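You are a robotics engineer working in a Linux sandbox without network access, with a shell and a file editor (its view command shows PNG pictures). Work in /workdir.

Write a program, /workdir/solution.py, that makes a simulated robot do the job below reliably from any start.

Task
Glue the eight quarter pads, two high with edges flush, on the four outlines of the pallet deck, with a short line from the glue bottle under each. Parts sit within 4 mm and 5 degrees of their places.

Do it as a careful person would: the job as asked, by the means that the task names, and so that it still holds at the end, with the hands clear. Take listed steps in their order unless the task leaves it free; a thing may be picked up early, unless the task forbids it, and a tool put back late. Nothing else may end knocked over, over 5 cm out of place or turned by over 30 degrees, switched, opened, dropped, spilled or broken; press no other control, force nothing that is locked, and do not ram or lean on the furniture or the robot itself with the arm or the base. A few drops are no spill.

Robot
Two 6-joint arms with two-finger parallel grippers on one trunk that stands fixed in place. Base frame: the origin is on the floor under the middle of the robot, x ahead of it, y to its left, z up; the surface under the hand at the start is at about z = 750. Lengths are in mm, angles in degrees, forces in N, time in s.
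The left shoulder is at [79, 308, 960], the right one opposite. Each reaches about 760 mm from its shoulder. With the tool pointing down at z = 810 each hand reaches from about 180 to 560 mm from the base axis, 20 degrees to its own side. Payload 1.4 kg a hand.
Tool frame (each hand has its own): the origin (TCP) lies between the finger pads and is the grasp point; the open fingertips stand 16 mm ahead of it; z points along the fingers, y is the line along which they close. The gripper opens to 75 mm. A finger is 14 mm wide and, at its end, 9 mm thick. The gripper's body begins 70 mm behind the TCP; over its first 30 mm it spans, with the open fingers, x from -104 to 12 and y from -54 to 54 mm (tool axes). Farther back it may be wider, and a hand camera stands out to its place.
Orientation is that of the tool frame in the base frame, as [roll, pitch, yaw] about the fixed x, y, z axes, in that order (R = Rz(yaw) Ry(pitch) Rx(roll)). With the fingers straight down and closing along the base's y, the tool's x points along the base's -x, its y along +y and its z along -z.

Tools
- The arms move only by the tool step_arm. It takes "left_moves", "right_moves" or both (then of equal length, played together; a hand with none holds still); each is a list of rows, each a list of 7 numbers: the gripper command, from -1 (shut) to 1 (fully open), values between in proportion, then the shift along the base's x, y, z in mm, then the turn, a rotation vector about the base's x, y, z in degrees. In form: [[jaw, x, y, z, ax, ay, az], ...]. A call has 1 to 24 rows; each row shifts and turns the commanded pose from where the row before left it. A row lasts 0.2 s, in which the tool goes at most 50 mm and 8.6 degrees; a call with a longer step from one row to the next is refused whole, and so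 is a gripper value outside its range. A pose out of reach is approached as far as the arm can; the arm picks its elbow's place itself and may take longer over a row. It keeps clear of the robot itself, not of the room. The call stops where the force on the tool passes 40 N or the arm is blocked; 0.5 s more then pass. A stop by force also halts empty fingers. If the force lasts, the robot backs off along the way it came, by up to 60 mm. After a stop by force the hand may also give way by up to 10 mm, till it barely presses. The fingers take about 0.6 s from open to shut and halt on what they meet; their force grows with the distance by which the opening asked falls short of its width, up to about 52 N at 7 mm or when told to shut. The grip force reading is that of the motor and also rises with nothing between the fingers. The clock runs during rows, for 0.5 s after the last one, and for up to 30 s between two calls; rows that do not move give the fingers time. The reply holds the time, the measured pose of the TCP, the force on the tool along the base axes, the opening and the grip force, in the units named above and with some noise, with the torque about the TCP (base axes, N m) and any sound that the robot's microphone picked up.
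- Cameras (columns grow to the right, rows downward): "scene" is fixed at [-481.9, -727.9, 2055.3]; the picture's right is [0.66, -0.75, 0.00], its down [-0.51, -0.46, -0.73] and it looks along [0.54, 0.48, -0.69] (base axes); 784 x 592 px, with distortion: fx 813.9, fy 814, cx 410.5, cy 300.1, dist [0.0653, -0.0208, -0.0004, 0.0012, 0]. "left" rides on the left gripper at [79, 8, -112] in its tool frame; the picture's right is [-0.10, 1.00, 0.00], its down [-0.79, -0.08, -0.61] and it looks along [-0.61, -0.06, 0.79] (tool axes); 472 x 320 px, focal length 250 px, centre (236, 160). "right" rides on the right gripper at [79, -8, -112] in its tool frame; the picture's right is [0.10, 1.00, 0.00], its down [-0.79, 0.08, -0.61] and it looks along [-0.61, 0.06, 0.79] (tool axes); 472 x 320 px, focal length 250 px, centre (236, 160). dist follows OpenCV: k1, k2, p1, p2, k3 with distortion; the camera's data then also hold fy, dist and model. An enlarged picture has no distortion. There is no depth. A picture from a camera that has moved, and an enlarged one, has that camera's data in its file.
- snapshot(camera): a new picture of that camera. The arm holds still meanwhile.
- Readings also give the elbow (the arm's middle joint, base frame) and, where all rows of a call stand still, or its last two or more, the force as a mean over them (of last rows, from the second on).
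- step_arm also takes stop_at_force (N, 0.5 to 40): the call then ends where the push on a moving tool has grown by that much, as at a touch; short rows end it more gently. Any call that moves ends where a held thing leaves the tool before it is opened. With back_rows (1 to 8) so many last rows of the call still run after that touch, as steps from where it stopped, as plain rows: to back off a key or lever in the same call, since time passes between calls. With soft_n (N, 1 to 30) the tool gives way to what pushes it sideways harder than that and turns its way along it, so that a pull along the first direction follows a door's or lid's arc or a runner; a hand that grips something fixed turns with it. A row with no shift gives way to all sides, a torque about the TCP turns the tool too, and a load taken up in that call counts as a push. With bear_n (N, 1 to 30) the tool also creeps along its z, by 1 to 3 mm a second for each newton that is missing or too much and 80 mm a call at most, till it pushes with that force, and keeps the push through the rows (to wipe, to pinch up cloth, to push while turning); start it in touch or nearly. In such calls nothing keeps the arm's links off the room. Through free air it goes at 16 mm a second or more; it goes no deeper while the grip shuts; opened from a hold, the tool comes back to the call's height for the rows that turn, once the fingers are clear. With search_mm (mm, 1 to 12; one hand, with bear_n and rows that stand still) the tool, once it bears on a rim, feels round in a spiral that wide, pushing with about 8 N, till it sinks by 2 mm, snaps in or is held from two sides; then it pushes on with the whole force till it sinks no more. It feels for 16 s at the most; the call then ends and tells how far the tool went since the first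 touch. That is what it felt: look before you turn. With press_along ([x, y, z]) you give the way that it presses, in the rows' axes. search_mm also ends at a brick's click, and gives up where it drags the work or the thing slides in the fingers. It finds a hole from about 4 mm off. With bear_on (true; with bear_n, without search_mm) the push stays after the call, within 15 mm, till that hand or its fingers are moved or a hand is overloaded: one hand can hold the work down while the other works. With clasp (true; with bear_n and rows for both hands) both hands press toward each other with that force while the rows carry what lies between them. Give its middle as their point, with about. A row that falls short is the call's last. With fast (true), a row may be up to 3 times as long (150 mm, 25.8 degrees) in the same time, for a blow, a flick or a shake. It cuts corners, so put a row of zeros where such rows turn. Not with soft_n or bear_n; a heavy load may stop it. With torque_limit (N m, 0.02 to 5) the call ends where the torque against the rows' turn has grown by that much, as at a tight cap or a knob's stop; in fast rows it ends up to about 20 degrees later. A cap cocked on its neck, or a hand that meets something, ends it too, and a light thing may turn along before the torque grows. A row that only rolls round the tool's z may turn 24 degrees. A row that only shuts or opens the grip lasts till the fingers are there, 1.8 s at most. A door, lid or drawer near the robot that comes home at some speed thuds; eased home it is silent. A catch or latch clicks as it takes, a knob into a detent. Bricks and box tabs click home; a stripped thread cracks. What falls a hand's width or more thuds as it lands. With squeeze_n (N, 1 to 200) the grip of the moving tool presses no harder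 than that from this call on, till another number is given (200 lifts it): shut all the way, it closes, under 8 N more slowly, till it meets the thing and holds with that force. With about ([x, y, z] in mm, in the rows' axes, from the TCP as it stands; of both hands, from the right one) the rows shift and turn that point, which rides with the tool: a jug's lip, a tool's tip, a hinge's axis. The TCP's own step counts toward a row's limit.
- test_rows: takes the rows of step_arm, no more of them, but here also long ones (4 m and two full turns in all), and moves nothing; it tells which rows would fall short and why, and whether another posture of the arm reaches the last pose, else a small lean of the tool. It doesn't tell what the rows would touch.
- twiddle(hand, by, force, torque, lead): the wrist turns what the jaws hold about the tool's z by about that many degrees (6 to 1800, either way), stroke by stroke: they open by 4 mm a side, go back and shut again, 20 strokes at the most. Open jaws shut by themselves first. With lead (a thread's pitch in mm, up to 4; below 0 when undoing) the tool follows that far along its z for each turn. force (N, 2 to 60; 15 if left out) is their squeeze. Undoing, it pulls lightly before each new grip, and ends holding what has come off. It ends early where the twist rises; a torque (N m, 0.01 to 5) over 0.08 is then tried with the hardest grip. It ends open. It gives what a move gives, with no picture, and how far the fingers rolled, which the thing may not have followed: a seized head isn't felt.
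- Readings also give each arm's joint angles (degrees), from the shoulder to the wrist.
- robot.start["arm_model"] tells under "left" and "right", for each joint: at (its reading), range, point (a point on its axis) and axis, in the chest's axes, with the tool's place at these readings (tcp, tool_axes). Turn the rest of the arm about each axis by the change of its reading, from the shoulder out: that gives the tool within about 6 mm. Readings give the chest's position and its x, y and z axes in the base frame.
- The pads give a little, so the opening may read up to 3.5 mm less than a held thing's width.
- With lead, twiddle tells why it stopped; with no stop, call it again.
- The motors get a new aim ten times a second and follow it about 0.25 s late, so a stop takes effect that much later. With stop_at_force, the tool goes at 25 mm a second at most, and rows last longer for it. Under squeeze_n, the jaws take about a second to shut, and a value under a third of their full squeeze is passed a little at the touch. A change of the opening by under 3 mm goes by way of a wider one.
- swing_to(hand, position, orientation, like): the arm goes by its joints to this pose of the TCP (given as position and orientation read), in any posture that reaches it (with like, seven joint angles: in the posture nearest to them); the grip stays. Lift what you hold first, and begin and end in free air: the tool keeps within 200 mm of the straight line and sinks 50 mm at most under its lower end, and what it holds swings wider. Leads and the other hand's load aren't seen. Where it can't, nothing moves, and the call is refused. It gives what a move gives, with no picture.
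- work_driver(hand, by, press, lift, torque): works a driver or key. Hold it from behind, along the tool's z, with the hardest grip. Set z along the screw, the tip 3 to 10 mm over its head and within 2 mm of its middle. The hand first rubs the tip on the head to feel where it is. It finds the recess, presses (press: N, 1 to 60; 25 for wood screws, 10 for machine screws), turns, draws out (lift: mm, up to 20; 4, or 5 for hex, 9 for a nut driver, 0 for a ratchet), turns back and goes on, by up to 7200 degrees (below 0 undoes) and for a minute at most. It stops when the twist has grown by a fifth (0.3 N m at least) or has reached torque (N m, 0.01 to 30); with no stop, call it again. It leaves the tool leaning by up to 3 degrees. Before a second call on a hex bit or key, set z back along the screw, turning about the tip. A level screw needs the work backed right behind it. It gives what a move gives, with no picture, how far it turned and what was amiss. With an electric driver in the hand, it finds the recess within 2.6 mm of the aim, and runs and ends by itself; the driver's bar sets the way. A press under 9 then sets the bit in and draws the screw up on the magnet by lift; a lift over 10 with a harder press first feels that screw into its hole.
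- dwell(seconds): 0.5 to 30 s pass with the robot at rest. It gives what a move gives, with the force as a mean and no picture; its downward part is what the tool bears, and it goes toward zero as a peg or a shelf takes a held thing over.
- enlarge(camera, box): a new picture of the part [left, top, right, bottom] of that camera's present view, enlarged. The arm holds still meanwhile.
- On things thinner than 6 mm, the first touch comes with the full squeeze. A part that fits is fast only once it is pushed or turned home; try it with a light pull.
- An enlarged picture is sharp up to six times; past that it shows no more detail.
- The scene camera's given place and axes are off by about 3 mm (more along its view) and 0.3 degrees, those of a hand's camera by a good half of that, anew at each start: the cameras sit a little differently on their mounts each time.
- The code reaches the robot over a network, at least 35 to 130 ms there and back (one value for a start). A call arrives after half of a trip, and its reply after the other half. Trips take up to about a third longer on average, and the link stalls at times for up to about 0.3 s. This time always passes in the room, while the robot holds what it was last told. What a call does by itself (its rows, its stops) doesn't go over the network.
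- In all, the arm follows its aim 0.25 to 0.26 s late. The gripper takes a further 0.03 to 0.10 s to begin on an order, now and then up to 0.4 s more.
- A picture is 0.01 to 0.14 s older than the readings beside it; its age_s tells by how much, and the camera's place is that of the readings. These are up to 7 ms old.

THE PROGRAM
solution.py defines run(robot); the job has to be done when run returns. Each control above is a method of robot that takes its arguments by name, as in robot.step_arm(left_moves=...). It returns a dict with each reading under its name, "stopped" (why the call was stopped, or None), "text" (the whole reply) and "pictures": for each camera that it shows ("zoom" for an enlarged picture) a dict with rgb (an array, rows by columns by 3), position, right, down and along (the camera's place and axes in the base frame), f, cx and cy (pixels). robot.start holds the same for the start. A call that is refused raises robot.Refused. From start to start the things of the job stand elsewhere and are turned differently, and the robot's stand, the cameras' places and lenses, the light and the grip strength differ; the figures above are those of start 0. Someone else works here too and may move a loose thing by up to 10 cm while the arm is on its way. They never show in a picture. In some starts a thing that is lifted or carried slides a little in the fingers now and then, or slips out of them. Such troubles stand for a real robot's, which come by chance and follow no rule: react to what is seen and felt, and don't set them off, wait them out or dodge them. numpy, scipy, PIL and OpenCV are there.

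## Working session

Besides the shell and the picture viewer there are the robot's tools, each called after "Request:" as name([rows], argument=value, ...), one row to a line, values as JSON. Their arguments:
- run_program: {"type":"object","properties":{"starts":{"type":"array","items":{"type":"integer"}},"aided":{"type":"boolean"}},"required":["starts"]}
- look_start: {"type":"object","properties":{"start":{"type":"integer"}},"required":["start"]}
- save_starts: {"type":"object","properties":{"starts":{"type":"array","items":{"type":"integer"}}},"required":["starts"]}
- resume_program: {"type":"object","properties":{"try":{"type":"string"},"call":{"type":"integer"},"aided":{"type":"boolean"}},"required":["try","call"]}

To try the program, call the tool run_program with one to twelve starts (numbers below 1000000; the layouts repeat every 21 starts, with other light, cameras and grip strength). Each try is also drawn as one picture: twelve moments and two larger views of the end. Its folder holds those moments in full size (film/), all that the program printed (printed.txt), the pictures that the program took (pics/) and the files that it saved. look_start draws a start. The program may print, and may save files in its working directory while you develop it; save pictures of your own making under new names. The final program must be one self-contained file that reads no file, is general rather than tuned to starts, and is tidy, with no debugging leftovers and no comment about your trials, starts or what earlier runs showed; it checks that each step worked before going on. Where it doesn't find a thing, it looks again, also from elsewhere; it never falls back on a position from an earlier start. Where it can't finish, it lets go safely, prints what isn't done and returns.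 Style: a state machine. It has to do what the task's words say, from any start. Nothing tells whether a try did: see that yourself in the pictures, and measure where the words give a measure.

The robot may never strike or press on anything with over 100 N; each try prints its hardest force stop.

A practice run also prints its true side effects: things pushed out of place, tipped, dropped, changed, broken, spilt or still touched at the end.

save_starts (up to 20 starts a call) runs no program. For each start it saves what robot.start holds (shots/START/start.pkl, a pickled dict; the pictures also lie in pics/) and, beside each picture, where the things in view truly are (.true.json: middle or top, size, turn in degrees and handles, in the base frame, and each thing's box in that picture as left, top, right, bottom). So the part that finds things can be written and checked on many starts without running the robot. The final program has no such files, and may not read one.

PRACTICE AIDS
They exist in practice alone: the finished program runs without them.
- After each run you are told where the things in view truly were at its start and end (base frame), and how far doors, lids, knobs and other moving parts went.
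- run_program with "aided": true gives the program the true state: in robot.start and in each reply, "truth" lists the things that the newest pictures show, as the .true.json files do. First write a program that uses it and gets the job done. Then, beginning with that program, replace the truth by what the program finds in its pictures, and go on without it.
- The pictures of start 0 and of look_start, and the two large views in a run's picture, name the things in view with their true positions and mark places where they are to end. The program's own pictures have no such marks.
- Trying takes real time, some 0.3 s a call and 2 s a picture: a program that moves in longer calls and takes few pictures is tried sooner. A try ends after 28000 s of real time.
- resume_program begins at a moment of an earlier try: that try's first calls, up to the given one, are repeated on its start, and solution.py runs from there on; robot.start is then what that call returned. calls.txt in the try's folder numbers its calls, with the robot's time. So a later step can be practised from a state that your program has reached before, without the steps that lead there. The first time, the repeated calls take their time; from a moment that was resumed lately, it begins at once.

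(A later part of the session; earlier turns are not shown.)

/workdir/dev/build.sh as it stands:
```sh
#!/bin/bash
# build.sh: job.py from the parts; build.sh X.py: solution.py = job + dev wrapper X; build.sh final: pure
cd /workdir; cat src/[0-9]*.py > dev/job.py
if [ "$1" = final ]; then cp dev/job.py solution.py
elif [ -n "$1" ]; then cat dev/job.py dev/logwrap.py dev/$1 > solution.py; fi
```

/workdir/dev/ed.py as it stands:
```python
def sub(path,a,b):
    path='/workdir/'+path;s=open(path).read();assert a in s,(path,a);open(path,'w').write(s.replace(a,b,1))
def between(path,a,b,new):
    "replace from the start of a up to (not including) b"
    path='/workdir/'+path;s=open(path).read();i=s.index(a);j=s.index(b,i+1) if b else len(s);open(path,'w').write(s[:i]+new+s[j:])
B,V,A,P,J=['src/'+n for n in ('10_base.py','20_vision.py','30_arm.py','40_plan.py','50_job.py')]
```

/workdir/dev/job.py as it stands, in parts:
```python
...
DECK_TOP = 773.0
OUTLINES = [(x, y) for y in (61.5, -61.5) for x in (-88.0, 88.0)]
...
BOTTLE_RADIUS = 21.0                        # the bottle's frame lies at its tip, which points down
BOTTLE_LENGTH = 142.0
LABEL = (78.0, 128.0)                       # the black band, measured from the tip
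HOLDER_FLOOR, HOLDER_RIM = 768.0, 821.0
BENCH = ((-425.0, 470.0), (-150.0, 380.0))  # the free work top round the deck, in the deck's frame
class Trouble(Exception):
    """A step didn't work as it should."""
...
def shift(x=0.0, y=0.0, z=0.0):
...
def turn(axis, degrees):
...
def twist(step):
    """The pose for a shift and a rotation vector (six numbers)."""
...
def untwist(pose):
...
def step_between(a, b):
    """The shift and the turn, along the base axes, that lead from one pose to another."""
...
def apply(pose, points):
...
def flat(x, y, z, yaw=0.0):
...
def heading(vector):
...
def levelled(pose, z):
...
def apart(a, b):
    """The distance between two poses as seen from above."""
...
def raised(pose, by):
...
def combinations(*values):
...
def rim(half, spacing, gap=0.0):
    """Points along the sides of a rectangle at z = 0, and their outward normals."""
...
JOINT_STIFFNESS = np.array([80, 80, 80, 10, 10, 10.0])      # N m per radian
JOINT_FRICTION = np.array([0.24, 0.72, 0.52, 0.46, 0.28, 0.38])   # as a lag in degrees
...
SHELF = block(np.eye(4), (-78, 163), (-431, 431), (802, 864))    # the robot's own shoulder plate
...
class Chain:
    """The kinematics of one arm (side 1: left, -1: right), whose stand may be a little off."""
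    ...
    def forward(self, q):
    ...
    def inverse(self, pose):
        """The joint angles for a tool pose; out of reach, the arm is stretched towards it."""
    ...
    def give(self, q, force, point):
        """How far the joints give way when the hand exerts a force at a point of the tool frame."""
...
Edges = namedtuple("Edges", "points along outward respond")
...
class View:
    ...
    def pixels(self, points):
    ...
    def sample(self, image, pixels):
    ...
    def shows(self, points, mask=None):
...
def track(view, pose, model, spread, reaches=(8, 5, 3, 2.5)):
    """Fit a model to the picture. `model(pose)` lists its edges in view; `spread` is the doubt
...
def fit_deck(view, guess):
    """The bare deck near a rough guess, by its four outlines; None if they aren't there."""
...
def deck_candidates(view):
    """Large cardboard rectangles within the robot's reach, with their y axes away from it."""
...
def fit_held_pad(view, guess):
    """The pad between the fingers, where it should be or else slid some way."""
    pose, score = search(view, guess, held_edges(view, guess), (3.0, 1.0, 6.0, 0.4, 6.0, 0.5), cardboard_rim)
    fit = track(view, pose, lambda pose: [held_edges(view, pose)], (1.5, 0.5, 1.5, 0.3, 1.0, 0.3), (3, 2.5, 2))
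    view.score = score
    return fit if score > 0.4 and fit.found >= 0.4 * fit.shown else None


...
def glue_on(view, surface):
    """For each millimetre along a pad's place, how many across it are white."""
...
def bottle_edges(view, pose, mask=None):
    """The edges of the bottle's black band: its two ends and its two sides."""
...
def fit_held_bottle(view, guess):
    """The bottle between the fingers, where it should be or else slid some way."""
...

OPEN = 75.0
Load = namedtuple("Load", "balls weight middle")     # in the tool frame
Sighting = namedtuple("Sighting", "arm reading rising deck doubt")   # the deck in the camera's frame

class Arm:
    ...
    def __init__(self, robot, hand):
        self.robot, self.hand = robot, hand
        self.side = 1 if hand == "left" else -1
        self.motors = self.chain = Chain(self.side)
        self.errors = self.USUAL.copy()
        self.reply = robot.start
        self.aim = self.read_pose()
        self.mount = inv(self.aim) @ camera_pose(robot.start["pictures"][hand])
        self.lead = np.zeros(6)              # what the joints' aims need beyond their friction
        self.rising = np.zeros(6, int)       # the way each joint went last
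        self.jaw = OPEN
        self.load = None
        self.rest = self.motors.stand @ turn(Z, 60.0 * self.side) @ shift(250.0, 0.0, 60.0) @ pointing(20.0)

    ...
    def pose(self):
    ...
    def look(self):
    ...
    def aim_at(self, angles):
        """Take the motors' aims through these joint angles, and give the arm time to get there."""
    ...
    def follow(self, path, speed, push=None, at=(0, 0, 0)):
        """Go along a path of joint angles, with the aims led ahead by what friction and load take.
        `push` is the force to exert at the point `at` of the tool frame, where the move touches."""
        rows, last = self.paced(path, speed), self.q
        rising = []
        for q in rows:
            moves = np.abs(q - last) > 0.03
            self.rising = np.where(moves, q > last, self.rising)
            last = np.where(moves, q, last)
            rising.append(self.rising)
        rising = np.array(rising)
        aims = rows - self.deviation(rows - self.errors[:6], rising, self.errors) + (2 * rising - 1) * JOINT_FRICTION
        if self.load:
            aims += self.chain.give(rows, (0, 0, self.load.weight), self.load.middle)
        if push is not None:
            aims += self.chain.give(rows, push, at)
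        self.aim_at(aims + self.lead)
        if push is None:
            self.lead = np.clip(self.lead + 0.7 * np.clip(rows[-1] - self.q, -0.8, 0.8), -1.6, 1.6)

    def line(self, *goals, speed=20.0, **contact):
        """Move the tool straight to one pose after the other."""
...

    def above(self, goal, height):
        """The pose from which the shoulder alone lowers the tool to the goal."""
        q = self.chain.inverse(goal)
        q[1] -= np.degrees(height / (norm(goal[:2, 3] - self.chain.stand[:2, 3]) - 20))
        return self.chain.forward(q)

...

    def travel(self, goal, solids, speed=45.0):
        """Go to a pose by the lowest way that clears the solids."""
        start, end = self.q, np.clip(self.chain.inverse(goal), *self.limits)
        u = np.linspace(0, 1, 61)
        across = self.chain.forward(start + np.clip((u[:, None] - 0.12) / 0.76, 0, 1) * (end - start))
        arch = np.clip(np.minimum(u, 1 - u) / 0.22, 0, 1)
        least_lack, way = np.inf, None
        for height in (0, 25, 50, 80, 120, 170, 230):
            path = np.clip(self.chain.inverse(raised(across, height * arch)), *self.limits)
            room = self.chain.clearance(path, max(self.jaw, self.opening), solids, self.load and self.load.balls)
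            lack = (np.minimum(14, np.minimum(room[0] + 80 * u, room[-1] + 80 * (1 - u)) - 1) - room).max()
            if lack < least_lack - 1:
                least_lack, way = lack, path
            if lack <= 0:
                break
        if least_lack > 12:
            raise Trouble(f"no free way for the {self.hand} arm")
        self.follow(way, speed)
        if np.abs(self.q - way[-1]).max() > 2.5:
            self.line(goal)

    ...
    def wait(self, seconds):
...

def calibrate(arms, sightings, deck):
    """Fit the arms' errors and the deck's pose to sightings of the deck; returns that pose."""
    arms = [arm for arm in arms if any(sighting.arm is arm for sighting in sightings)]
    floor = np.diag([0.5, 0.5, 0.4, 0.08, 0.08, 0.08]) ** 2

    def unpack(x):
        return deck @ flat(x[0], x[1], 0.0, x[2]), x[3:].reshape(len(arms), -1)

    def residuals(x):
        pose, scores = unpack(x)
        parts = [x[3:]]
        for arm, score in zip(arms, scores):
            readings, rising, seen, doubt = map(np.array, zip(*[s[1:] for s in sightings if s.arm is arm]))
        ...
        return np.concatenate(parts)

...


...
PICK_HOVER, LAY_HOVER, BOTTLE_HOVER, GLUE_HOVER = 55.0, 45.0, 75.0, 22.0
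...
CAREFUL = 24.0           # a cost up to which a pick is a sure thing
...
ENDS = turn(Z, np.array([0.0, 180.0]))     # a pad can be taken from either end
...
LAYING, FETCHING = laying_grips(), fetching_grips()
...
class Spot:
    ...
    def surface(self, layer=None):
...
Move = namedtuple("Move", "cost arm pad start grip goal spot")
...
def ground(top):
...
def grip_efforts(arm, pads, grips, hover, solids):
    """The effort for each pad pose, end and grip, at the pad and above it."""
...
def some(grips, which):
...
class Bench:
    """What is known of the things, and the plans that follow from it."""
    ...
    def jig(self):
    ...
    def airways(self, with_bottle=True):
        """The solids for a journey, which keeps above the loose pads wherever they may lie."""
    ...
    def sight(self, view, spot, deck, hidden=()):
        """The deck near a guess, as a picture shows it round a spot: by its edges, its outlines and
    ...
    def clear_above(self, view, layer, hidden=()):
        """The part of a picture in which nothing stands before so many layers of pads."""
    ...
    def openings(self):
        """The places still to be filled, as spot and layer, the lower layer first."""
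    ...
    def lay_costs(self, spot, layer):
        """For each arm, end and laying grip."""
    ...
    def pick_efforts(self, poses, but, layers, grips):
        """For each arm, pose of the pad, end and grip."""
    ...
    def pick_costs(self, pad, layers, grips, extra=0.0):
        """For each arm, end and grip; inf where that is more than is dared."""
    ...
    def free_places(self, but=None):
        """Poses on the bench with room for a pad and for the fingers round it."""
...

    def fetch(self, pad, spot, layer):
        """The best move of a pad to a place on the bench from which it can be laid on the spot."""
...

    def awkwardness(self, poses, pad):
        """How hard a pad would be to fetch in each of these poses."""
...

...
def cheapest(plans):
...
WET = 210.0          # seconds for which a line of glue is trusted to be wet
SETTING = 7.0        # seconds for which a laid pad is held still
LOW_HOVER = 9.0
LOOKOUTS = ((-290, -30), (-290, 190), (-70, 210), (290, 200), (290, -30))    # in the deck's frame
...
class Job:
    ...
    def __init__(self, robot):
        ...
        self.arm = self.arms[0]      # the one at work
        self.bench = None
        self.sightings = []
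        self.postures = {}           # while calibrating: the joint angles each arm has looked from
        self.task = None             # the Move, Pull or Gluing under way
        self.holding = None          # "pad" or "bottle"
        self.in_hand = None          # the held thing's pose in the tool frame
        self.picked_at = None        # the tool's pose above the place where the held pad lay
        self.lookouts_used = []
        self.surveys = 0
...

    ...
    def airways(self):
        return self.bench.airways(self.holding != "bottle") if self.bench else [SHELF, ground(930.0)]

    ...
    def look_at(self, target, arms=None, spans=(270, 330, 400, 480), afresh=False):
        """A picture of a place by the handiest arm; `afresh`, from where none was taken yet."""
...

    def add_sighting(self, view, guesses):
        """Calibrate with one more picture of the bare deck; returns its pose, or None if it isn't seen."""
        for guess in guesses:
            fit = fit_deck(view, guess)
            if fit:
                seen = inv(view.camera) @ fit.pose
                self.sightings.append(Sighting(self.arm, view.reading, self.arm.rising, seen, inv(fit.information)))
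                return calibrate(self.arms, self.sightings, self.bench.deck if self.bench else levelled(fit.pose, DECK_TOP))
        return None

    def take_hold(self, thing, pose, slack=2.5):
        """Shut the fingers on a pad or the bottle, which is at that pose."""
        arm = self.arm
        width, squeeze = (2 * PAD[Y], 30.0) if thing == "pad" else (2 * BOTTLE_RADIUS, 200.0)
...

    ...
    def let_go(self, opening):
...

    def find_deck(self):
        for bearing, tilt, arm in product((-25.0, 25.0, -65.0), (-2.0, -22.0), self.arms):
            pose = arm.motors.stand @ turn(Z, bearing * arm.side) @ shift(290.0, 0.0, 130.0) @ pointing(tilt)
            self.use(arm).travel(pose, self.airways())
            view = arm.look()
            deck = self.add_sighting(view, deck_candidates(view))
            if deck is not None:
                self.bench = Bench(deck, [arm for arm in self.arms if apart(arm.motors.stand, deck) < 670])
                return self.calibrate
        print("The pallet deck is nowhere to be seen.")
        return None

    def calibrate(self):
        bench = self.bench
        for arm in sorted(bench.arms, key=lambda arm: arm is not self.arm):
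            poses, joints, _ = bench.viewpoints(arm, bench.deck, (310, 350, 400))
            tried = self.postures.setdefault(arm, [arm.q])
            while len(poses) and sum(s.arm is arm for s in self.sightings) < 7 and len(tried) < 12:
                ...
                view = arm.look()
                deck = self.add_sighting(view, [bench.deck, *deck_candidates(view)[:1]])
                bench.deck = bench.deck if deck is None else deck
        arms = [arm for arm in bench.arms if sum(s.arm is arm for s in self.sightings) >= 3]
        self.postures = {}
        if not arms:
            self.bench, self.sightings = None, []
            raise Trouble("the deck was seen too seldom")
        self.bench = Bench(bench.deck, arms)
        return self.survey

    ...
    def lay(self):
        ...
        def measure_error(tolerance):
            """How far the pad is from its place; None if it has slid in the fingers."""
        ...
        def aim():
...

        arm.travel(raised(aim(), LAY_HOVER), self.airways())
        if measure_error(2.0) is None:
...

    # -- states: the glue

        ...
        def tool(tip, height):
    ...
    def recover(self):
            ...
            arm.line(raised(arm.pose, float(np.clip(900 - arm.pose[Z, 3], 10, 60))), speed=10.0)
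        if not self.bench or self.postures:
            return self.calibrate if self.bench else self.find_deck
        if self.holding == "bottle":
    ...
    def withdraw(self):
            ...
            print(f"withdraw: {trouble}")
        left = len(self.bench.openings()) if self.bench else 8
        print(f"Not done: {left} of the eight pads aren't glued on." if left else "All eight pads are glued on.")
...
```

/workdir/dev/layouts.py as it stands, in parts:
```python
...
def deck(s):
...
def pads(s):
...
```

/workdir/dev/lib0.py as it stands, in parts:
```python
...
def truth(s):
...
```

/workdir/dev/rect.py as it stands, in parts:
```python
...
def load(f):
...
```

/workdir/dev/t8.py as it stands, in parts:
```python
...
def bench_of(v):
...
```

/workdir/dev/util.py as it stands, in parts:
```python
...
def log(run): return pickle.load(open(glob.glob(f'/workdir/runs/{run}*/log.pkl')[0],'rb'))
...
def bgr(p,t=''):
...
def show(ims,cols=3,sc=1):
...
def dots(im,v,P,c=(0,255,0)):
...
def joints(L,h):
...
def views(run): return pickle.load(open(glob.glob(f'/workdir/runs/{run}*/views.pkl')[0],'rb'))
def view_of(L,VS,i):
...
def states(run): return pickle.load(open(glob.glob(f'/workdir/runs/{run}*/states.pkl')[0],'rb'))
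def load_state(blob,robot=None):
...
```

```bash
cd /workdir/dev; cat > s_test.py <<'EOF'
from t8 import *
rows=[]
for run in sys.argv[1:]:
    L=log(run);VS=views(run);S=[]
    for h in ('left','right'):
        J=joints(L,h);c=Chain(1 if h=='left' else -1)
        for (i0,A0,q0,r0),(i,A,q,r) in zip(J,J[1:]):
            last=[k for k in VS if k<i]
            if not last or VS[max(last)]['holding']!='bottle' or len(A)<18: continue
            d0=VS[max(last)];ih=d0['in_hand'];P=c.forward(A)@ih;d=P[-1,:3,3]-P[4,:3,3]
            if abs(d[2])>25 or not 30<norm(d[:2])<90: continue
            T=c.forward(q);tip=(T@ih)[:3,3];sp=np.argmin([apart(d0['deck']@shift(*o),d0['tool']@ih) for o in OUTLINES])
            ax=d0['deck'][:3,0];d=ax*np.sign(ax@d)
            Jc=(apply(c.forward(q+0.01*np.eye(6)),[ih[:3,3]])[:,0]-tip)/np.radians(.01)/1000;C=Jc.T@(Jc/JOINT_STIFFNESS[:,None])*1000
            b0=[x['centre'][2] for x in r0.get('truth',[]) if 'bottle' in x['name']];b=[x['centre'][2] for x in r.get('truth',[]) if 'bottle' in x['name']]
            S.append((i,h[0],sp,C[2,2],C[2]@d,d@C@d,np.degrees(np.arccos(-T[2,2])),(b0[0]-b[0]) if b0 else np.nan,r[h+'_force'][2],len(d0['pads'][sp])))
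    W={}
    for s in sorted(S):
        for k in [k for k in sorted(VS) if k>s[0] and VS[k]['holding'] is None][1:8]:
            v=view_of(L,VS,k);b=bench_of(v);spot=b.spots[s[2]]
            if len(spot.pads)!=s[-1]: break
            if not v.shows(apply(b.deck@spot.surface(),rim((38,18),8.)[0]),b.clear_above(v,s[-1])).all(): continue
            dk=b.sight(v,spot,b.deck)
            if dk is None: continue
            w=glue_on(v,dk@spot.surface());first=(s[2],s[-1]) not in W;W[s[2],s[-1]]=1
            if first: rows.append((w.sum(),(w>1).sum(),run[-2:],*s))
            break
for r in sorted(rows): print('%4d %2d %s #%d %s s%d  Czz %.1f Czd %.1f Cdd %.1f tilt %.0f h0 %.0f F %.1f L%d'%r)
EOF
python s_test.py 021_start{21,24,27,31,33,38,39}
```

```text
  96 15 21 #95 l s3  Czz 7.7 Czd -4.7 Cdd 9.0 tilt 62 h0 5 F 0.6 L0
 100 15 21 #84 l s1  Czz 9.1 Czd -3.9 Cdd 10.1 tilt 62 h0 3 F 0.8 L0
 119 17 31 #671 l s2  Czz 7.1 Czd -2.3 Cdd 7.7 tilt 62 h0 4 F 1.4 L1
 124 19 24 #332 l s3  Czz 7.9 Czd -4.6 Cdd 8.4 tilt 63 h0 4 F 1.2 L1
 145 22 21 #356 l s2  Czz 6.9 Czd -1.2 Cdd 8.0 tilt 61 h0 7 F 1.0 L1
 156 25 21 #361 l s3  Czz 8.0 Czd -4.6 Cdd 8.9 tilt 62 h0 7 F 1.9 L1
 172 25 31 #75 l s2  Czz 6.6 Czd -2.3 Cdd 7.6 tilt 61 h0 6 F 0.5 L0
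 182 24 24 #64 l s1  Czz 8.2 Czd -3.9 Cdd 10.4 tilt 53 h0 6 F 1.0 L0
 184 26 24 #70 l s2  Czz 5.8 Czd -1.4 Cdd 8.3 tilt 53 h0 4 F 1.3 L0
 218 33 31 #80 l s3  Czz 7.8 Czd -5.4 Cdd 9.4 tilt 62 h0 3 F 1.8 L0
 220 32 38 #89 l s3  Czz 4.0 Czd -3.7 Cdd 9.6 tilt 39 h0 5 F 2.2 L0
 262 32 24 #319 l s1  Czz 9.5 Czd -3.9 Cdd 9.6 tilt 64 h0 4 F 2.0 L1
 296 40 31 #62 l s0  Czz 8.0 Czd -2.0 Cdd 9.2 tilt 62 h0 4 F 0.7 L0
 299 41 24 #75 l s3  Czz 6.7 Czd -4.6 Cdd 9.4 tilt 53 h0 4 F 1.9 L0
 299 45 21 #348 l s0  Czz 8.5 Czd -1.2 Cdd 9.7 tilt 62 h0 6 F 1.0 L1
 305 39 31 #666 l s1  Czz 9.6 Czd -4.4 Cdd 9.3 tilt 62 h0 4 F 2.7 L1
 307 40 31 #67 l s1  Czz 9.4 Czd -4.5 Cdd 9.3 tilt 62 h0 5 F 2.0 L0
 313 49 33 #87 r s3  Czz 7.4 Czd -4.8 Cdd 8.9 tilt 61 h0 3 F 1.7 L0
 341 49 33 #82 r s2  Czz 9.4 Czd -6.6 Cdd 10.0 tilt 62 h0 4 F 1.3 L0
 342 51 39 #310 l s2  Czz 4.0 Czd -1.2 Cdd 8.2 tilt 45 h0 6 F 3.0 L1
 344 47 33 #575 l s0  Czz 7.8 Czd -2.0 Cdd 9.3 tilt 59 h0 4 F 3.2 L1
 349 50 21 #76 l s0  Czz 8.2 Czd -1.3 Cdd 9.7 tilt 62 h0 4 F 1.8 L0
 352 47 31 #658 l s0  Czz 8.3 Czd -2.0 Cdd 9.2 tilt 62 h0 3 F 0.4 L1
 359 53 21 #89 l s2  Czz 6.7 Czd -1.2 Cdd 8.0 tilt 62 h0 6 F 1.3 L0
 374 51 27 #574 l s2  Czz 4.7 Czd -0.2 Cdd 8.2 tilt 49 h0 9 F 1.2 L1
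 374 52 27 #97 l s2  Czz 4.7 Czd -0.2 Cdd 8.2 tilt 49 h0 4 F 1.9 L0
 375 53 39 #315 l s3  Czz 4.6 Czd -4.0 Cdd 10.0 tilt 45 h0 5 F 1.3 L1
 378 50 38 #83 l s2  Czz 3.6 Czd -0.7 Cdd 8.5 tilt 39 h0 6 F -0.2 L0
 381 51 27 #580 l s3  Czz 5.2 Czd -3.7 Cdd 8.9 tilt 50 h0 4 F 1.0 L1
 383 52 38 #259 l s3  Czz 4.2 Czd -3.6 Cdd 9.5 tilt 40 h0 4 F 4.0 L1
 383 53 27 #103 l s3  Czz 5.1 Czd -3.8 Cdd 8.9 tilt 49 h0 5 F 1.6 L0
 384 54 39 #105 r s3  Czz 7.4 Czd -5.8 Cdd 8.7 tilt 61 h0 4 F 1.7 L0
 391 55 38 #254 l s2  Czz 3.7 Czd -0.6 Cdd 8.5 tilt 39 h0 8 F 0.1 L1
 399 52 39 #304 l s0  Czz 4.9 Czd -1.1 Cdd 9.2 tilt 45 h0 6 F 2.4 L1
 401 51 33 #75 r s1  Czz 9.0 Czd -4.1 Cdd 10.0 tilt 62 h0 5 F 1.9 L0
 404 50 33 #356 r s1  Czz 9.1 Czd -4.0 Cdd 9.8 tilt 62 h0 3 F 1.5 L1
 406 58 33 #367 r s3  Czz 7.6 Czd -4.7 Cdd 8.8 tilt 62 h0 5 F 1.8 L1
 420 51 38 #246 l s0  Czz 4.7 Czd -0.7 Cdd 9.6 tilt 39 h0 6 F 2.2 L1
 422 52 27 #86 l s0  Czz 5.8 Czd -0.3 Cdd 9.3 tilt 49 h0 5 F 1.4 L0
 425 58 33 #362 r s2  Czz 9.6 Czd -6.4 Cdd 9.7 tilt 63 h0 3 F 1.8 L1
 428 55 24 #313 l s0  Czz 8.4 Czd -1.2 Cdd 9.4 tilt 63 h0 6 F 0.2 L1
 430 52 33 #69 r s0  Czz 11.0 Czd -5.8 Cdd 9.7 tilt 62 h0 3 F 0.5 L0
 432 56 27 #566 l s1  Czz 6.5 Czd -3.0 Cdd 9.8 tilt 50 h0 4 F 1.6 L1
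 432 57 27 #92 l s1  Czz 6.5 Czd -3.1 Cdd 9.7 tilt 50 h0 4 F 1.8 L0
 435 58 38 #70 l s0  Czz 4.6 Czd -0.7 Cdd 9.6 tilt 39 h0 6 F 1.9 L0
 439 52 38 #78 l s1  Czz 5.3 Czd -3.2 Cdd 10.2 tilt 40 h0 4 F 1.3 L0
 439 54 24 #59 l s0  Czz 7.3 Czd -1.3 Cdd 9.9 tilt 53 h0 4 F 2.2 L0
 440 58 39 #94 r s1  Czz 8.7 Czd -5.0 Cdd 9.2 tilt 61 h0 3 F 0.1 L0
 445 60 39 #100 r s2  Czz 9.8 Czd -7.3 Cdd 9.2 tilt 62 h0 5 F 1.0 L0
 456 57 39 #458 r s1  Czz 7.7 Czd -4.8 Cdd 10.0 tilt 51 h0 5 F 1.9 L1
 460 57 27 #560 l s0  Czz 5.8 Czd -0.2 Cdd 9.4 tilt 49 h0 4 F 2.2 L1
 461 59 39 #86 r s0  Czz 11.3 Czd -6.6 Cdd 9.6 tilt 63 h0 5 F 2.6 L0
 469 54 24 #327 l s2  Czz 7.2 Czd -1.2 Cdd 7.8 tilt 64 h0 7 F 2.5 L1
 483 59 31 #676 l s3  Czz 8.1 Czd -5.2 Cdd 9.3 tilt 62 h0 3 F 2.7 L1
```

```bash
cd /workdir/dev; cat > b_collect.py <<'EOF'
from util import *
out=[]
for run in sys.argv[1:]:
    L=log(run);VS=views(run)
    for i in sorted(VS):
        if VS[i]['holding']=='bottle':
            v=view_of(L,VS,i);t=[x for x in L[i][2].get('truth',[]) if 'bottle' in x['name']];v.name=f'{run[-2:]}:{i}';v.truth=t and t[0];out.append(v)
pickle.dump(out[::2]+[v for v in out if v.name[:2]=='31' and 620<int(v.name[3:])<680],open('bottles.pkl','wb'));print(len(out))
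EOF
python b_collect.py 021_start{21,24,27,31,33,38,39}
cat > b_test.py <<'EOF'
from util import *
V=pickle.load(open('bottles.pkl','rb'));ims=[];R=[];t0=time.process_time()
for v in V:
    g=v.tool@v.d['in_hand'];o=[]
    for dz,dp in ((0,0),(20,0),(35,6),(10,-10)):
        piv=shift(z=110);ax=inv(g)[:3,:3]@v.tool[:3,1];f=fit_held_bottle(v,g@piv@twist([0,0,dz,*dp*ax])@inv(piv));o.append(f)
    if not o[0]: print(v.name,'none');ims.append(bgr(v,v.name));continue
    e=[None if not f else round(norm((f.pose-o[0].pose)[:3,3]),1) for f in o[1:]];d=(inv(g)@o[0].pose)[:3,3]
    R.append([o[0].found/o[0].shown,*[99 if x is None else x for x in e]])
    if max(R[-1][1:])>3 or norm(d)>3:
        print(v.name,o[0].found,o[0].shown,d.round(1),e,'dz true',v.truth and round(v.truth['centre'][2]-apply(o[0].pose,[(0,0,71)])[0,2],1));im=bgr(v,v.name)
        for e in bottle_edges(v,o[0].pose): dots(im,v,apply(o[0].pose,e.points))
        ims.append(im)
R=np.array(R);print(len(V),np.percentile(R[:,0],[0,10,50]),(R[:,1:]>3).mean(0),np.median(R[:,1:],0),(time.process_time()-t0)/len(V)/4);ims and show(ims[:12],4,.75)
EOF
python b_test.py | tail -30
```

```text
155
21:499 28 30 [0.8 0.2 0.1] [np.float64(4.8), np.float64(0.9), np.float64(3.2)] dz true -0.5
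24:311 26 28 [3.5 1.2 0.5] [np.float64(0.2), np.float64(0.8), np.float64(2.1)] dz true -0.7
24:335 23 28 [ 0.5 -0.7  0.1] [np.float64(27.1), np.float64(22.9), np.float64(6.1)] dz true -1.9
27:100 27 28 [0.  0.1 0. ] [np.float64(3.9), np.float64(0.6), np.float64(0.5)] dz true 0.4
31:56 25 28 [-2.3 -0.2 -0.4] [np.float64(32.3), np.float64(9.1), np.float64(2.1)] dz true 0.0
31:65 26 28 [-0.1 -0.5 -0. ] [np.float64(3.5), np.float64(2.0), np.float64(3.5)] dz true -0.6
31:78 27 28 [ 3.2 -1.   0.4] [np.float64(0.3), np.float64(1.0), np.float64(2.5)] dz true -1.4
31:385 31 32 [-0.9  0.2 -5.4] [np.float64(0.2), np.float64(23.1), np.float64(1.5)] dz true -0.2
31:413 29 30 [ 0.2  0.1 -0. ] [np.float64(4.6), np.float64(1.2), np.float64(2.1)] dz true -0.4
31:462 28 30 [-1.4 -0.3 -5.4] [np.float64(25.4), np.float64(23.3), np.float64(1.5)] dz true 0.1
31:624 none
31:630 none
31:653 25 29 [1.3 0.9 0.7] [np.float64(27.3), np.float64(1.0), np.float64(0.3)] dz true -0.8
31:674 30 32 [ 1.7 -2.5 -5. ] [np.float64(0.3), np.float64(23.4), np.float64(1.9)] dz true -0.6
33:64 28 28 [-0.3 -0.1 -0. ] [np.float64(3.5), np.float64(1.0), np.float64(2.0)] dz true -0.8
33:351 28 28 [-2.9 -0.8  0.1] [np.float64(21.8), np.float64(1.0), np.float64(1.9)] dz true 0.1
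33:370 27 27 [ 0.4 -0.   0. ] [np.float64(19.9), np.float64(0.9), np.float64(1.9)] dz true 0.6
33:572 29 31 [-0.7  1.  -4.6] [np.float64(1.9), np.float64(23.4), np.float64(0.3)] dz true -0.5
38:86 27 27 [-0.4  0.3 -0.2] [np.float64(3.1), np.float64(0.3), np.float64(1.9)] dz true -0.7
39:302 28 28 [ 0.  -0.3  0. ] [np.float64(4.2), np.float64(0.5), np.float64(2.7)] dz true 1.2
39:313 28 28 [-0.2  0.1 -0. ] [np.float64(4.2), np.float64(4.9), np.float64(2.5)] dz true 0.6
31:624 none
31:627 none
31:630 none
31:633 28 37 [-10.4  -0.1 -24.7] [None, None, None] dz true 0.0
31:653 25 29 [1.3 0.9 0.7] [np.float64(27.3), np.float64(1.0), np.float64(0.3)] dz true -0.8
31:655 26 28 [4.3 0.3 0.6] [np.float64(23.7), np.float64(20.5), np.float64(0.9)] dz true -1.2
31:669 24 29 [-6.4  1.4 -0.6] [np.float64(31.2), np.float64(26.7), np.float64(29.0)] dz true 0.1
31:674 30 32 [ 1.7 -2.5 -5. ] [np.float64(0.3), np.float64(23.4), np.float64(1.9)] dz true -0.6
87 [0.76 0.93 0.97] [0.3  0.17 0.07] [0.4 1.  2. ] 0.06689000647126436
```

```bash
cd /workdir/dev; python - <<'EOF'
from ed import *
between(V,'def bottle_edges','def find_pads','''def bottle_edges(view, pose, pivot=0.0):
    """The two ends of the bottle's black band and the bottle's sides, in a frame `pivot` above its tip."""
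    eye = apply(inv(pose), [view.eye])[0]
    edge_on = np.degrees(np.arccos(BOTTLE_RADIUS / max(norm(eye[:2]), BOTTLE_RADIUS)))
    ends = combinations(np.linspace(-0.75, 0.75, 13) * edge_on, LABEL)
    sides = combinations((-edge_on, edge_on), np.r_[56:76:3, 82:126:5])
    groups = []
    for (angle, z), respond in ((ends, label_edge), (sides, faint_edge)):
        frames = flat(0.0, 0.0, z - pivot, heading(eye) + angle) @ shift(BOTTLE_RADIUS)
        frames = frames[view.shows(apply(pose, frames[:, :3, 3]))]
        radial, around, up, points = np.moveaxis(frames[:, :3], -1, 0)
        away = up * np.sign(points[:, Z:] + pivot - np.mean(LABEL))
        groups.append(Edges(points, around, away, respond) if respond is label_edge else Edges(points, up, radial, respond))
    return groups


def shade(view, bottles, heights):
    """For each of these poses of the bottle, how light its near side is at those heights."""
    facing = bottles @ turn(Z, heading(apply(inv(bottles), [view.eye])[:, 0]))
    z, angle = combinations(heights, np.radians([-50, -17, 17, 50]))
    points = apply(facing, np.c_[BOTTLE_RADIUS * np.cos(angle), BOTTLE_RADIUS * np.sin(angle), z])
    return np.percentile(view.sample(view.rgb, view.pixels(points)).mean(-1), 40, axis=1)


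def fit_bottle(view, guess, spread=(15, 15, 1.5, 0.3, 0.3, 0), reaches=(8, 5, 3, 2.5), share=0.7):
    fit = track(view, guess, lambda pose: bottle_edges(view, pose), spread, reaches)
    return fit if fit.found >= max(20, share * fit.shown) else None


def fit_held_bottle(view, guess):
    """The bottle between the fingers, where it should be or else slid and turned some way."""
    pivot = LABEL[1] - 20
    hinge = inv(guess)[:3, :3] @ view.tool[:3, Y]
    fits = []
    for pitch in (0, -10, 10):
        poses = guess @ shift(z=pivot) @ twist([0, 0, 0, *pitch * hinge]) @ shift(z=np.arange(-44.0, 12) - pivot)
        body = np.min([shade(view, poses, [LABEL[0] - below]) for below in (2, 6, 10)], 0)
        start = poses[np.argmax(body / (shade(view, poses, [LABEL[0] + 2, LABEL[0] + 5]) + 15))]
        fits.append(track(view, start @ shift(z=pivot), lambda pose: bottle_edges(view, pose, pivot),
                          (4, 2, 4, 1.5, 5, 0), (12, 8, 5, 3, 2.5)))
        if fits[0].found >= max(30, 0.85 * fits[0].shown):
            break
    fit = max(fits, key=lambda fit: fit.found - 0.5 * fit.shown)
    return fit._replace(pose=fit.pose @ shift(z=-pivot)) if fit.found >= max(20, 0.55 * fit.shown) else None


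def find_bottle(view, deck):
    """The bottle, upright in its holder, anywhere on the bench; None if the picture doesn't show it."""
    x, y = combinations(*[np.arange(*span, 4.0) for span in BENCH])
    tips = apply(deck, np.c_[x, y, 0 * x + HOLDER_FLOOR - DECK_TOP])
    caps = (tips + [0, 0, BOTTLE_LENGTH]).reshape(len(np.unique(x)), -1, 3)
    colour = view.sample(view.rgb, view.pixels(caps)).reshape(-1, 3)
    tips = tips[view.shows(caps).ravel() & (colour.min(1) > 0.7 * colour.max(1)) & (colour.min(1) > 110)]
    if not len(tips):
        return None
    poses = shift(*tips.T)
    band = np.maximum(shade(view, poses, [LABEL[0] + 5, LABEL[0] + 9]), shade(view, poses, [LABEL[1] - 5, LABEL[1] - 9]))
    score = np.minimum(shade(view, poses, [LABEL[0] - 6]), shade(view, poses, [LABEL[1] + 6])) / (band + 15)
    for _ in range(3):
        best = poses[score.argmax()]
        fit = fit_bottle(view, best) if score.max() > 1.3 else None
        if fit and fit.shown > 45:
            return fit
        score[apart(poses, best) < 25] = 0
    return None


''')
EOF
./build.sh; python b_test.py | tail -30
```

```text
21:92 37 42 [-2.3 -0.2 -0.2] [np.float64(0.2), np.float64(0.7), np.float64(3.7)] dz true -0.1
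21:359 42 44 [ 0.5  0.5 -3.7] [np.float64(0.0), np.float64(0.8), np.float64(1.2)] dz true 0.4
21:491 42 42 [ 3.1  0.6 -1.1] [np.float64(0.0), np.float64(0.9), np.float64(1.1)] dz true -0.1
24:335 38 42 [-3.6  0.4 -0.4] [np.float64(0.0), np.float64(0.8), np.float64(1.6)] dz true -1.5
24:449 36 41 [3.1 0.3 0.4] [np.float64(0.0), np.float64(1.7), np.float64(4.2)] dz true -1.0
31:56 41 42 [-3.6  0.8 -0.5] [np.float64(0.0), np.float64(0.8), np.float64(1.7)] dz true 0.1
31:78 41 42 [ 3.1 -1.3  0.4] [np.float64(0.0), np.float64(0.6), np.float64(1.6)] dz true -1.4
31:385 45 46 [-3.1  0.4 -5.6] [np.float64(0.0), np.float64(1.2), np.float64(1.5)] dz true 0.1
31:462 42 44 [-0.5 -0.6 -5.4] [np.float64(0.0), np.float64(0.6), np.float64(1.1)] dz true 0.0
31:624 46 48 [ -7.8  -0.1 -24.3] [np.float64(0.0), None, np.float64(1.3)] dz true -0.2
31:630 45 48 [ -8.   -0.  -24.4] [np.float64(0.0), None, np.float64(1.5)] dz true -1.0
31:653 42 42 [-3.1  1.7  0.2] [np.float64(0.0), np.float64(1.0), np.float64(1.7)] dz true -0.3
31:661 39 42 [-6.   0.1 -0.5] [np.float64(0.0), np.float64(1.4), np.float64(1.6)] dz true -0.4
31:674 39 44 [ 1.9 -2.7 -4.9] [np.float64(0.0), np.float64(0.8), np.float64(1.2)] dz true -0.6
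33:351 41 42 [-3.6 -0.6  0. ] [np.float64(0.0), np.float64(0.7), np.float64(1.3)] dz true 0.2
33:572 42 42 [-0.1  0.4 -4.5] [np.float64(0.0), np.float64(0.6), np.float64(1.2)] dz true -0.6
39:313 40 42 [0.4 0.6 0.1] [np.float64(0.0), np.float64(0.6), np.float64(3.2)] dz true 0.5
31:624 46 48 [ -7.8  -0.1 -24.3] [np.float64(0.0), None, np.float64(1.3)] dz true -0.2
31:627 43 48 [ -8.3   0.1 -24.4] [np.float64(0.1), None, np.float64(1.4)] dz true -1.3
31:630 45 48 [ -8.   -0.  -24.4] [np.float64(0.0), None, np.float64(1.5)] dz true -1.0
31:633 46 48 [ -7.9  -0.1 -24.4] [np.float64(0.0), None, np.float64(1.3)] dz true -0.4
31:653 42 42 [-3.1  1.7  0.2] [np.float64(0.0), np.float64(1.0), np.float64(1.7)] dz true -0.3
31:655 40 42 [-3.2  0.8 -0.3] [np.float64(0.0), np.float64(0.9), np.float64(2.5)] dz true -0.3
31:661 39 42 [-6.   0.1 -0.5] [np.float64(0.0), np.float64(1.4), np.float64(1.6)] dz true -0.4
31:669 37 42 [-3.9  0.1 -0.4] [np.float64(0.0), np.float64(1.0), np.float64(2.7)] dz true -0.3
31:674 39 44 [ 1.9 -2.7 -4.9] [np.float64(0.0), np.float64(0.8), np.float64(1.2)] dz true -0.6
87 [0.86 0.9  0.95] [0.   0.07 0.03] [0.  0.8 1.4] 0.013441411143678162
```

```bash
cd /workdir/dev; cat > b_test2.py <<'EOF'
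from util import *
for run in sys.argv[1:]:
    L=log(run);VS=views(run);tr=open(glob.glob(f'/workdir/runs/{run}*/trace.txt')[0]).read().split('\n');o=[];o2=[]
    call=lambda l:int(l.split('#')[1].split()[0])
    for l in tr:
        if '== take_bottle' in l or '== inspect_glue' in l:
            i=min(k for k in VS if k>call(l)) if 'take' in l else call(l);v=view_of(L,VS,i)
            f=track(v,v.d['bottle'],lambda p:bottle_edges(v,p),(15,15,1.5,.3,.3,0),(20,12,8,5,3,2.5));o.append(f'{f.found}/{f.shown}:{apart(f.pose,v.d["bottle"]):.0f}')
    B=[VS[k]['bottle'] for k in sorted(VS) if VS[k]['bottle'] is not None][-1]
    for i in sorted(VS)[:32]:
        v=view_of(L,VS,i)
        if v.d['deck'] is None or v.d['holding']: continue
        f=find_bottle(v,v.d['deck']);vis=v.shows(apply(B,[(0,0,60),(0,0,145)])).all()
        o2.append(f'{apart(f.pose,B):.0f}' if f else 'MISS' if vis else '-')
    print(run,*o[:10],'|',*o2)
EOF
python b_test2.py 021_start{21,24,27,31,33,38,39}
```

```text
021_start21 55/58:1 54/58:2 54/58:3 56/58:1 58/58:1 56/58:1 57/58:0 56/58:1 57/58:1 55/58:1 | 36 - MISS - - 24 MISS MISS - - - 4 4 - - - - 4 - - - - - - - - MISS
021_start24 56/58:2 53/58:1 52/58:2 50/58:2 53/58:1 54/58:0 49/58:1 52/58:1 | 28 - - - - 4 - MISS 8 - - - 1 - - - - - - - - 2 2 - -
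021_start27 54/58:2 55/58:1 55/58:0 54/58:2 54/58:1 53/58:1 | - 21 - MISS 14 - - - 1 - - 3 8 - - 2 - - - 1 - - - - - - - - - MISS
021_start31 50/58:0 49/58:2 57/58:2 57/58:1 55/58:1 55/57:1 57/58:0 58/58:0 56/58:1 57/58:1 | 28 MISS - - - 7 - - 4 9 - 3 - - MISS - - - - - 2 2 MISS MISS MISS
021_start33 54/58:2 51/58:2 55/58:1 53/58:1 53/58:2 51/58:2 54/58:0 52/58:0 | 22 - - - - - 29 5 - - MISS 3 - 2 - 5 - - - - - - 3 2 MISS
021_start38 51/58:1 52/58:1 53/58:2 51/58:4 | - - 7 8 - 8 - - 6 - - 5 - 3 - - - - 2 4 - - 2 1
021_start39 56/58:2 56/58:1 56/58:3 55/58:1 55/58:3 56/58:1 | - - MISS MISS MISS - - - - 9 - - - - - 1 - - - - - - - - - - - - MISS 0
```

```bash
cd /workdir/dev; python - <<'EOF'
from ed import *
sub(V,"    view.score = score\n","")
# arm: two-stage touch
sub(A,"""        self.rising = np.zeros(6, int)       # the way each joint went last
""","""        self.rising = np.zeros(6, int)       # the way each joint went last
        self.slack = np.zeros(6)             # how much of its friction each joint's aim has taken up
""")
sub(A,"""        self.aim_at(aims + self.lead)
""","""        self.slack = (2 * self.rising - 1) * JOINT_FRICTION
        self.aim_at(aims + self.lead)
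""")
between(A,"    def above(self","    def travel",'''    def dip(self, height):
        """The turn of the shoulder that lowers the tool by so much."""
        return np.degrees(height / (apart(self.pose, self.chain.stand) - 20))

    def above(self, goal, height):
        """The pose from which the shoulder alone lowers the tool to the goal."""
        return self.chain.forward(self.chain.inverse(goal) - self.dip(height) * SHOULDER)

    def nudge(self, turns, share, steps=1):
        """Turn joints a little, taking up that share of their friction. A joint that is to stand
        still has its aim put in the middle of its friction, so that it doesn't creep."""
        slack = np.where(turns * self.slack > 0, self.slack, share * np.sign(turns) * JOINT_FRICTION)
        start = self.motors.inverse(self.aim) + slack - self.slack
        self.rising, self.slack = np.where(turns, turns > 0, self.rising), slack
        self.aim_at(start + np.linspace(1 / steps, 1, steps)[:, None] * turns)

    def trims(self, goal):
        """The turns of the shoulder and of the wrist that lead to a goal close by, and the wrist's share of the way."""
        joints, needs = np.eye(6)[[1, 3, 4, 5]], [X, Y, Z, 5]
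        effects = step_between(self.pose[None], self.chain.forward(self.q + 0.01 * joints))[:, needs] / 0.01
        turns = np.linalg.solve(effects.T, step_between(self.pose, goal)[needs])
        return turns[0], turns[1:] @ joints[1:], norm(turns[1:] @ effects[1:])

    def line_up(self, goal, height, within):
        """Stop so high above a goal close by, where the shoulder alone would lower the tool to it."""
        for attempt in range(8):
            drop, wrist, miss = self.trims(goal)
            drop -= self.dip(height)
            drop *= abs(drop) > self.dip(0.4 * height)
            if miss < within + 0.08 * attempt and not drop and not self.slack[[0, 2]].any():
                break
            wrist *= np.abs(wrist) > [0, 0, 0, 0.08, 0.12, 0.45]
            self.nudge(0.75 * wrist + 0.8 * drop * SHOULDER, 0.7)

    def touch_down(self, goal):
        """Lower the tool by the shoulder alone, till it is at the goal or gets no lower."""
        for _ in range(4):
            drop = self.trims(goal)[0]
            self.nudge((max(drop, 0.0) + self.dip(1.5)) * SHOULDER, 1.0, 2)
            if not self.dip(0.7) < self.trims(goal)[0] < drop - self.dip(0.4) and self.trims(goal)[0] < self.dip(2.5):
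                break

    def press(self, force):
        """Bear straight down on what the tool touches."""
        self.aim_at(self.motors.inverse(self.aim) + self.chain.give(self.q[None], (0, 0, -force), (0, 0, 0)))

''')
sub(A,'OPEN = 75.0\n','OPEN = 75.0\nSHOULDER = np.eye(6)[1]\n')
# find_deck
between(J,"    def find_deck","    def calibrate",'''    def find_deck(self):
        """Look round, and take a second look at whatever might be the deck."""
        self.sightings, self.postures = [], {}
        for bearing in (15.0, 50.0, -20.0, -55.0):
            guesses = [turn(Z, bearing) @ flat(440.0, 0.0, DECK_TOP, -90.0)]
            for _ in range(2):
                if guesses:
                    self.bench = Bench(guesses[0], self.arms)
                    view = self.look_at(guesses[0], spans=(360, 400, 450), afresh=True)
                    guesses = deck_candidates(view)
                    if self.add_sighting(view, guesses):
                        self.bench = Bench(self.bench.deck, [arm for arm in self.arms if apart(arm.motors.stand, self.bench.deck) < 670])
                        return self.calibrate
        print("The pallet deck is nowhere to be seen.")
        return None

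''')
between(J,"    def add_sighting","    def take_hold",'''    def add_sighting(self, view, guesses):
        """Calibrate with one more picture of the bare deck; returns whether the picture shows it."""
        for guess in guesses:
            fit = fit_deck(view, guess)
            if fit:
                deck = self.bench.deck if self.sightings else levelled(fit.pose, DECK_TOP)
                seen = inv(view.camera) @ fit.pose
                self.sightings.append(Sighting(self.arm, view.reading, self.arm.rising, seen, inv(fit.information)))
                self.bench.deck = calibrate(self.arms, self.sightings, deck)
                return True
        return False

''')
sub(J,'''                deck = self.add_sighting(view, [bench.deck, *deck_candidates(view)[:1]])
                bench.deck = bench.deck if deck is None else deck
''','''                self.add_sighting(view, [bench.deck, *deck_candidates(view)[:1]])
''')
sub(J,'''        self.postures = {}
        if not arms:
            self.bench, self.sightings = None, []
            raise Trouble("the deck was seen too seldom")
        self.bench = Bench(bench.deck, arms)
''','''        if not arms:
            self.sightings = []
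            raise Trouble("the deck was seen too seldom")
        self.bench, self.calibrated = Bench(bench.deck, arms), True
''')
sub(J,"        self.bench = None\n","        self.bench = None\n        self.calibrated = False\n")
sub(J,'''        if not self.bench or self.postures:
            return self.calibrate if self.bench else self.find_deck''','''        if not self.calibrated:
            return self.calibrate if self.sightings else self.find_deck''')
sub(J,''' if self.bench else [SHELF, ground(930.0)]''','')
sub(J,"left = len(self.bench.openings()) if self.bench else 8","left = len(self.bench.openings())")
# lay
between(J,"        arm.travel(raised(aim(), LAY_HOVER), self.airways())","    # -- states: the glue",'''        def misfit():
            """How far the pad is from its outline, or from the pad under it if that is more."""
            pad = goal @ twist(error)
            return max(apart(pad, place) for place in [spot.place, *spot.pads])

        arm.travel(raised(aim(), LAY_HOVER), self.airways())
        if measure_error(2.0) is None:
            return self.gauge_pad
        arm.line(arm.above(aim(), LOW_HOVER), speed=12.0)
        if measure_error(2.0) is None:
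            return self.gauge_pad
        arm.line_up(aim(), LOW_HOVER, 1.2)
        for attempt in range(4):
            arm.line_up(aim(), LAST_HOVER, 0.8)
            if measure_error(4.0) is None:
                return self.gauge_pad
            arm.line_up(aim(), LAST_HOVER, 0.5)
            arm.touch_down(aim())
            error = measure_error(6.0)
            if error is None:
                return self.gauge_pad
            if misfit() < 2.4 + 0.3 * attempt and abs(error[5]) < 2.5 and error[Z] < 2.5:
                break
            bias -= 0.3 * error * level
        else:
            raise Trouble("the pad doesn't come down on its place")
        arm.wait(2.0)
        arm.press(2.0)
        arm.wait(SETTING)
        spot.pads.append(goal @ twist(error * level))
        spot.glued_at, spot.strokes, spot.white = -np.inf, 0, 0
        self.let_go(LAYING.opening)
        arm.line(raised(arm.pose, PICK_HOVER))
        bench.sight(arm.look(), spot, deck)
        return self.plan

''')
sub(J,"LOW_HOVER = 9.0","LOW_HOVER, LAST_HOVER = 9.0, 3.5")
sub(J,"SETTING = 7.0 ","SETTING = 6.0 ")
# planner: hand-over
between(P,"    def fetch(self","    def awkwardness",'''    def prospects(self, places, pad, spot, layer):
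        """For each place on the bench, the cost of getting a pad from there to the spot: straight
        or, if no arm that can lay it there can get at it now, by one more fetch."""
        lays = self.lay_costs(spot, layer).min(1)
        best = np.unique(np.argsort(lays)[:, :3 if self.daring == CAREFUL else 8])
        picks = self.pick_efforts(places, pad, layer + 1, some(LAYING, best)).min(2)
        costs = np.where(picks < 0.6 * self.daring, picks + lays[:, None, best], np.inf).min((0, 2))
        able = np.isfinite(lays.min(1))
        if self.daring > CAREFUL and self.pick_costs(pad, 0, FETCHING, FETCHING.costs)[able].min() > 2 * CAREFUL:
            plain = some(FETCHING, FETCHING.costs < 12)
            picks = (self.pick_efforts(places, pad, 0, plain) + plain.costs)[able].min((0, 2, 3))
            costs = np.minimum(costs, np.where(picks < 1.5 * CAREFUL, picks + 70, np.inf))
        return costs

    def fetch(self, pad, spot, layer):
        """The best move of a pad to a place on the bench from which it can go on to the spot."""
        picks = self.pick_costs(pad, 0, FETCHING, FETCHING.costs)
        if not np.isfinite(picks.min()):
            return None
        places = self.free_places(pad)
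        onward = self.prospects(places, pad, spot, layer)
        places, onward = places[np.isfinite(onward)], onward[np.isfinite(onward)]
        moves, solids = [], self.solids(but=pad) + [self.jig()]
        for arm, pick in zip(self.arms, picks):
            for g in np.argsort(pick.min(0))[:8]:
                if np.isfinite(pick[:, g].min()) and len(places):
                    total = grip_efforts(arm, places, some(FETCHING, [g]), PICK_HOVER, solids)[..., 0]
                    total += (3 * pick[:, g].min() + onward + 0.02 * apart(places, pad.pose))[:, None]
                    k, end = np.unravel_index(total.argmin(), total.shape)
                    start = pad.pose @ ENDS[pick[:, g].argmin()]
                    moves.append(Move(total[k, end], arm, pad, start, FETCHING.poses[g], places[k] @ ENDS[end], None))
        return cheapest(moves)

''')
EOF
./build.sh; python t9.py 021_start21; python - <<'EOF'
from util import *
S=states('021_start21');j=load_state(S[532][1]);b=j.bench;b.daring=np.inf;p=b.loose[0];s,l=b.openings()[0]
print(b.pick_costs(p,0,FETCHING,FETCHING.costs).min((1,2)));pl=b.free_places(p);print(len(pl),len(FETCHING.costs),(FETCHING.costs<12).sum())
t=time.time();c=b.prospects(pl,p,s,l);print(time.time()-t)
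k=np.isfinite(c)&(pl[:,1,3]<100);print(np.c_[untwist(pl[k])[:,[0,1,5]],c[k]].round())
EOF
```

```text
021_start21 532 plan [2, 1, 2, 2] [(array([ 646., -144.,  765.,   -0.,    0.,   14.]), 6, np.float64(480.50108830586754), 0)] card 55.0 [466. 126. 773.   0.   0. -89.]
lay 1 1 [21.98   inf]
pick L [ inf 2.54] F [ inf 6.87]
fetch None
pull None
pick L [ inf 2.54] F [ inf 6.87]
fetch (np.float64(57.078577756721174), 'right', '42/12', array([ 395.84, -149.95]))
pull None
left [-1.81  0.11  0.17  1.39 -1.95  3.7 ] [ 4.42  2.47 -0.95  0.5  -0.55  0.  ]
right [ 1.08 -0.59 -0.2  -3.15 -0.78 -0.84] [-4.42 -2.47 -0.77 -0.4  -0.15  0.  ]
[ inf 6.87]
954 380 93
6.8042027950286865
[[ 395. -100.    1.   31.]
 [ 420. -100.    1.   32.]
 [ 445.  -99.    1.   33.]
 [ 470.  -99.    1.   36.]
 [ 495.  -98.    1.   43.]
 [ 520.  -98.    1.   81.]
 [ 545.  -97.    1.   84.]
 [ 570.  -97.    1.   89.]
 [ 370. -125.  -89.   80.]
 [ 395. -125.  -89.   86.]
 [ 395. -125.  -44.   30.]
 [ 395. -125.    1.   33.]
 [ 395. -125.   46.   82.]
 [ 420. -125.  -89.   89.]
 [ 420. -125.  -44.   31.]
 [ 420. -125.    1.   35.]
 [ 420. -125.   46.   84.]
 [ 445. -124.  -89.   92.]
 [ 445. -124.  -44.   34.]
 [ 445. -124.    1.   38.]
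 [ 445. -124.   46.   90.]
 [ 470. -124.  -89.   45.]
 [ 470. -124.  -44.   89.]
 [ 470. -124.    1.   50.]
 [ 495. -123.  -89.   93.]
 [ 495. -123.    1.   82.]
 [ 520. -123.    1.   86.]
 [ 545. -122.    1.   91.]
 [ 595. -122.  -44.  102.]
 [ 371. -150.  -89.   83.]
 [ 396. -150.  -89.   87.]
 [ 396. -150.  -44.   31.]
 [ 396. -150.    1.   38.]
 [ 396. -150.   46.   84.]
 [ 421. -150.  -89.   99.]
 [ 421. -150.  -44.   32.]
 [ 421. -150.    1.   45.]
 [ 421. -150.   46.   90.]
 [ 446. -149.  -44.   34.]
 [ 446. -149.    1.   82.]
 [ 471. -149.  -89.   82.]
 [ 471. -149.  -44.   38.]
 [ 471. -149.    1.   84.]
 [ 496. -148.  -44.   54.]
 [ 496. -148.    1.   88.]
 [ 521. -148.  -44.   90.]
 [ 521. -148.    1.   99.]
 [ 546. -147.  -44.  105.]
 [ 371. -175.  -89.   45.]
 [ 396. -175.  -89.   71.]
 [ 396. -175.  -44.   32.]
 [ 396. -175.    1.   82.]
 [ 396. -175.   46.   92.]
 [ 421. -175.  -89.   89.]
 [ 421. -175.  -44.   34.]
 [ 421. -175.    1.   84.]
 [ 446. -174.  -44.   37.]
 [ 446. -174.    1.   86.]
 [ 471. -174.  -89.   93.]
 [ 471. -174.  -44.   46.]
 [ 471. -174.    1.   93.]
 [ 496. -173.  -44.   81.]
 [ 521. -173.  -44.   85.]
 [ 546. -172.  -44.   94.]
 [ 372. -200.  -89.   37.]
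 [ 397. -200.  -89.   42.]
 [ 397. -200.  -44.   35.]
 [ 397. -200.    1.   87.]
 [ 422. -200.  -89.   82.]
 [ 422. -200.  -44.   39.]
 [ 422. -200.    1.   92.]
 [ 447. -199.  -89.   89.]
 [ 447. -199.  -44.   55.]
 [ 472. -199.  -89.   95.]
 [ 472. -199.  -44.   80.]
 [ 497. -198.  -44.   82.]
 [ 522. -198.  -44.   86.]
 [ 547. -197.  -44.   91.]
 [ 372. -225.  -89.   46.]
 [ 397. -225.  -89.   82.]
 [ 397. -225.  -44.   46.]
 [ 422. -225.  -89.   85.]
 [ 422. -225.  -44.   79.]
 [ 447. -224.  -89.   93.]
 [ 447. -224.  -44.   81.]
 [ 472. -224.  -44.   83.]
 [ 497. -223.  -44.   87.]
 [ 522. -223.  -44.   92.]
 [ 373. -250.  -89.   81.]
 [ 398. -250.  -89.   84.]
 [ 398. -250.  -44.   81.]
 [ 423. -250.  -89.   88.]
 [ 423. -250.  -44.   82.]
 [ 448. -249.  -89.  102.]
 [ 448. -249.  -44.   85.]
 [ 473. -249.  -44.   89.]
 [ 498. -248.  -44.   98.]
 [ 373. -275.  -89.   85.]
 [ 398. -275.  -89.   89.]
 [ 398. -275.  -44.   85.]
 [ 423. -275.  -44.   88.]
 [ 448. -274.  -44.   92.]]
```

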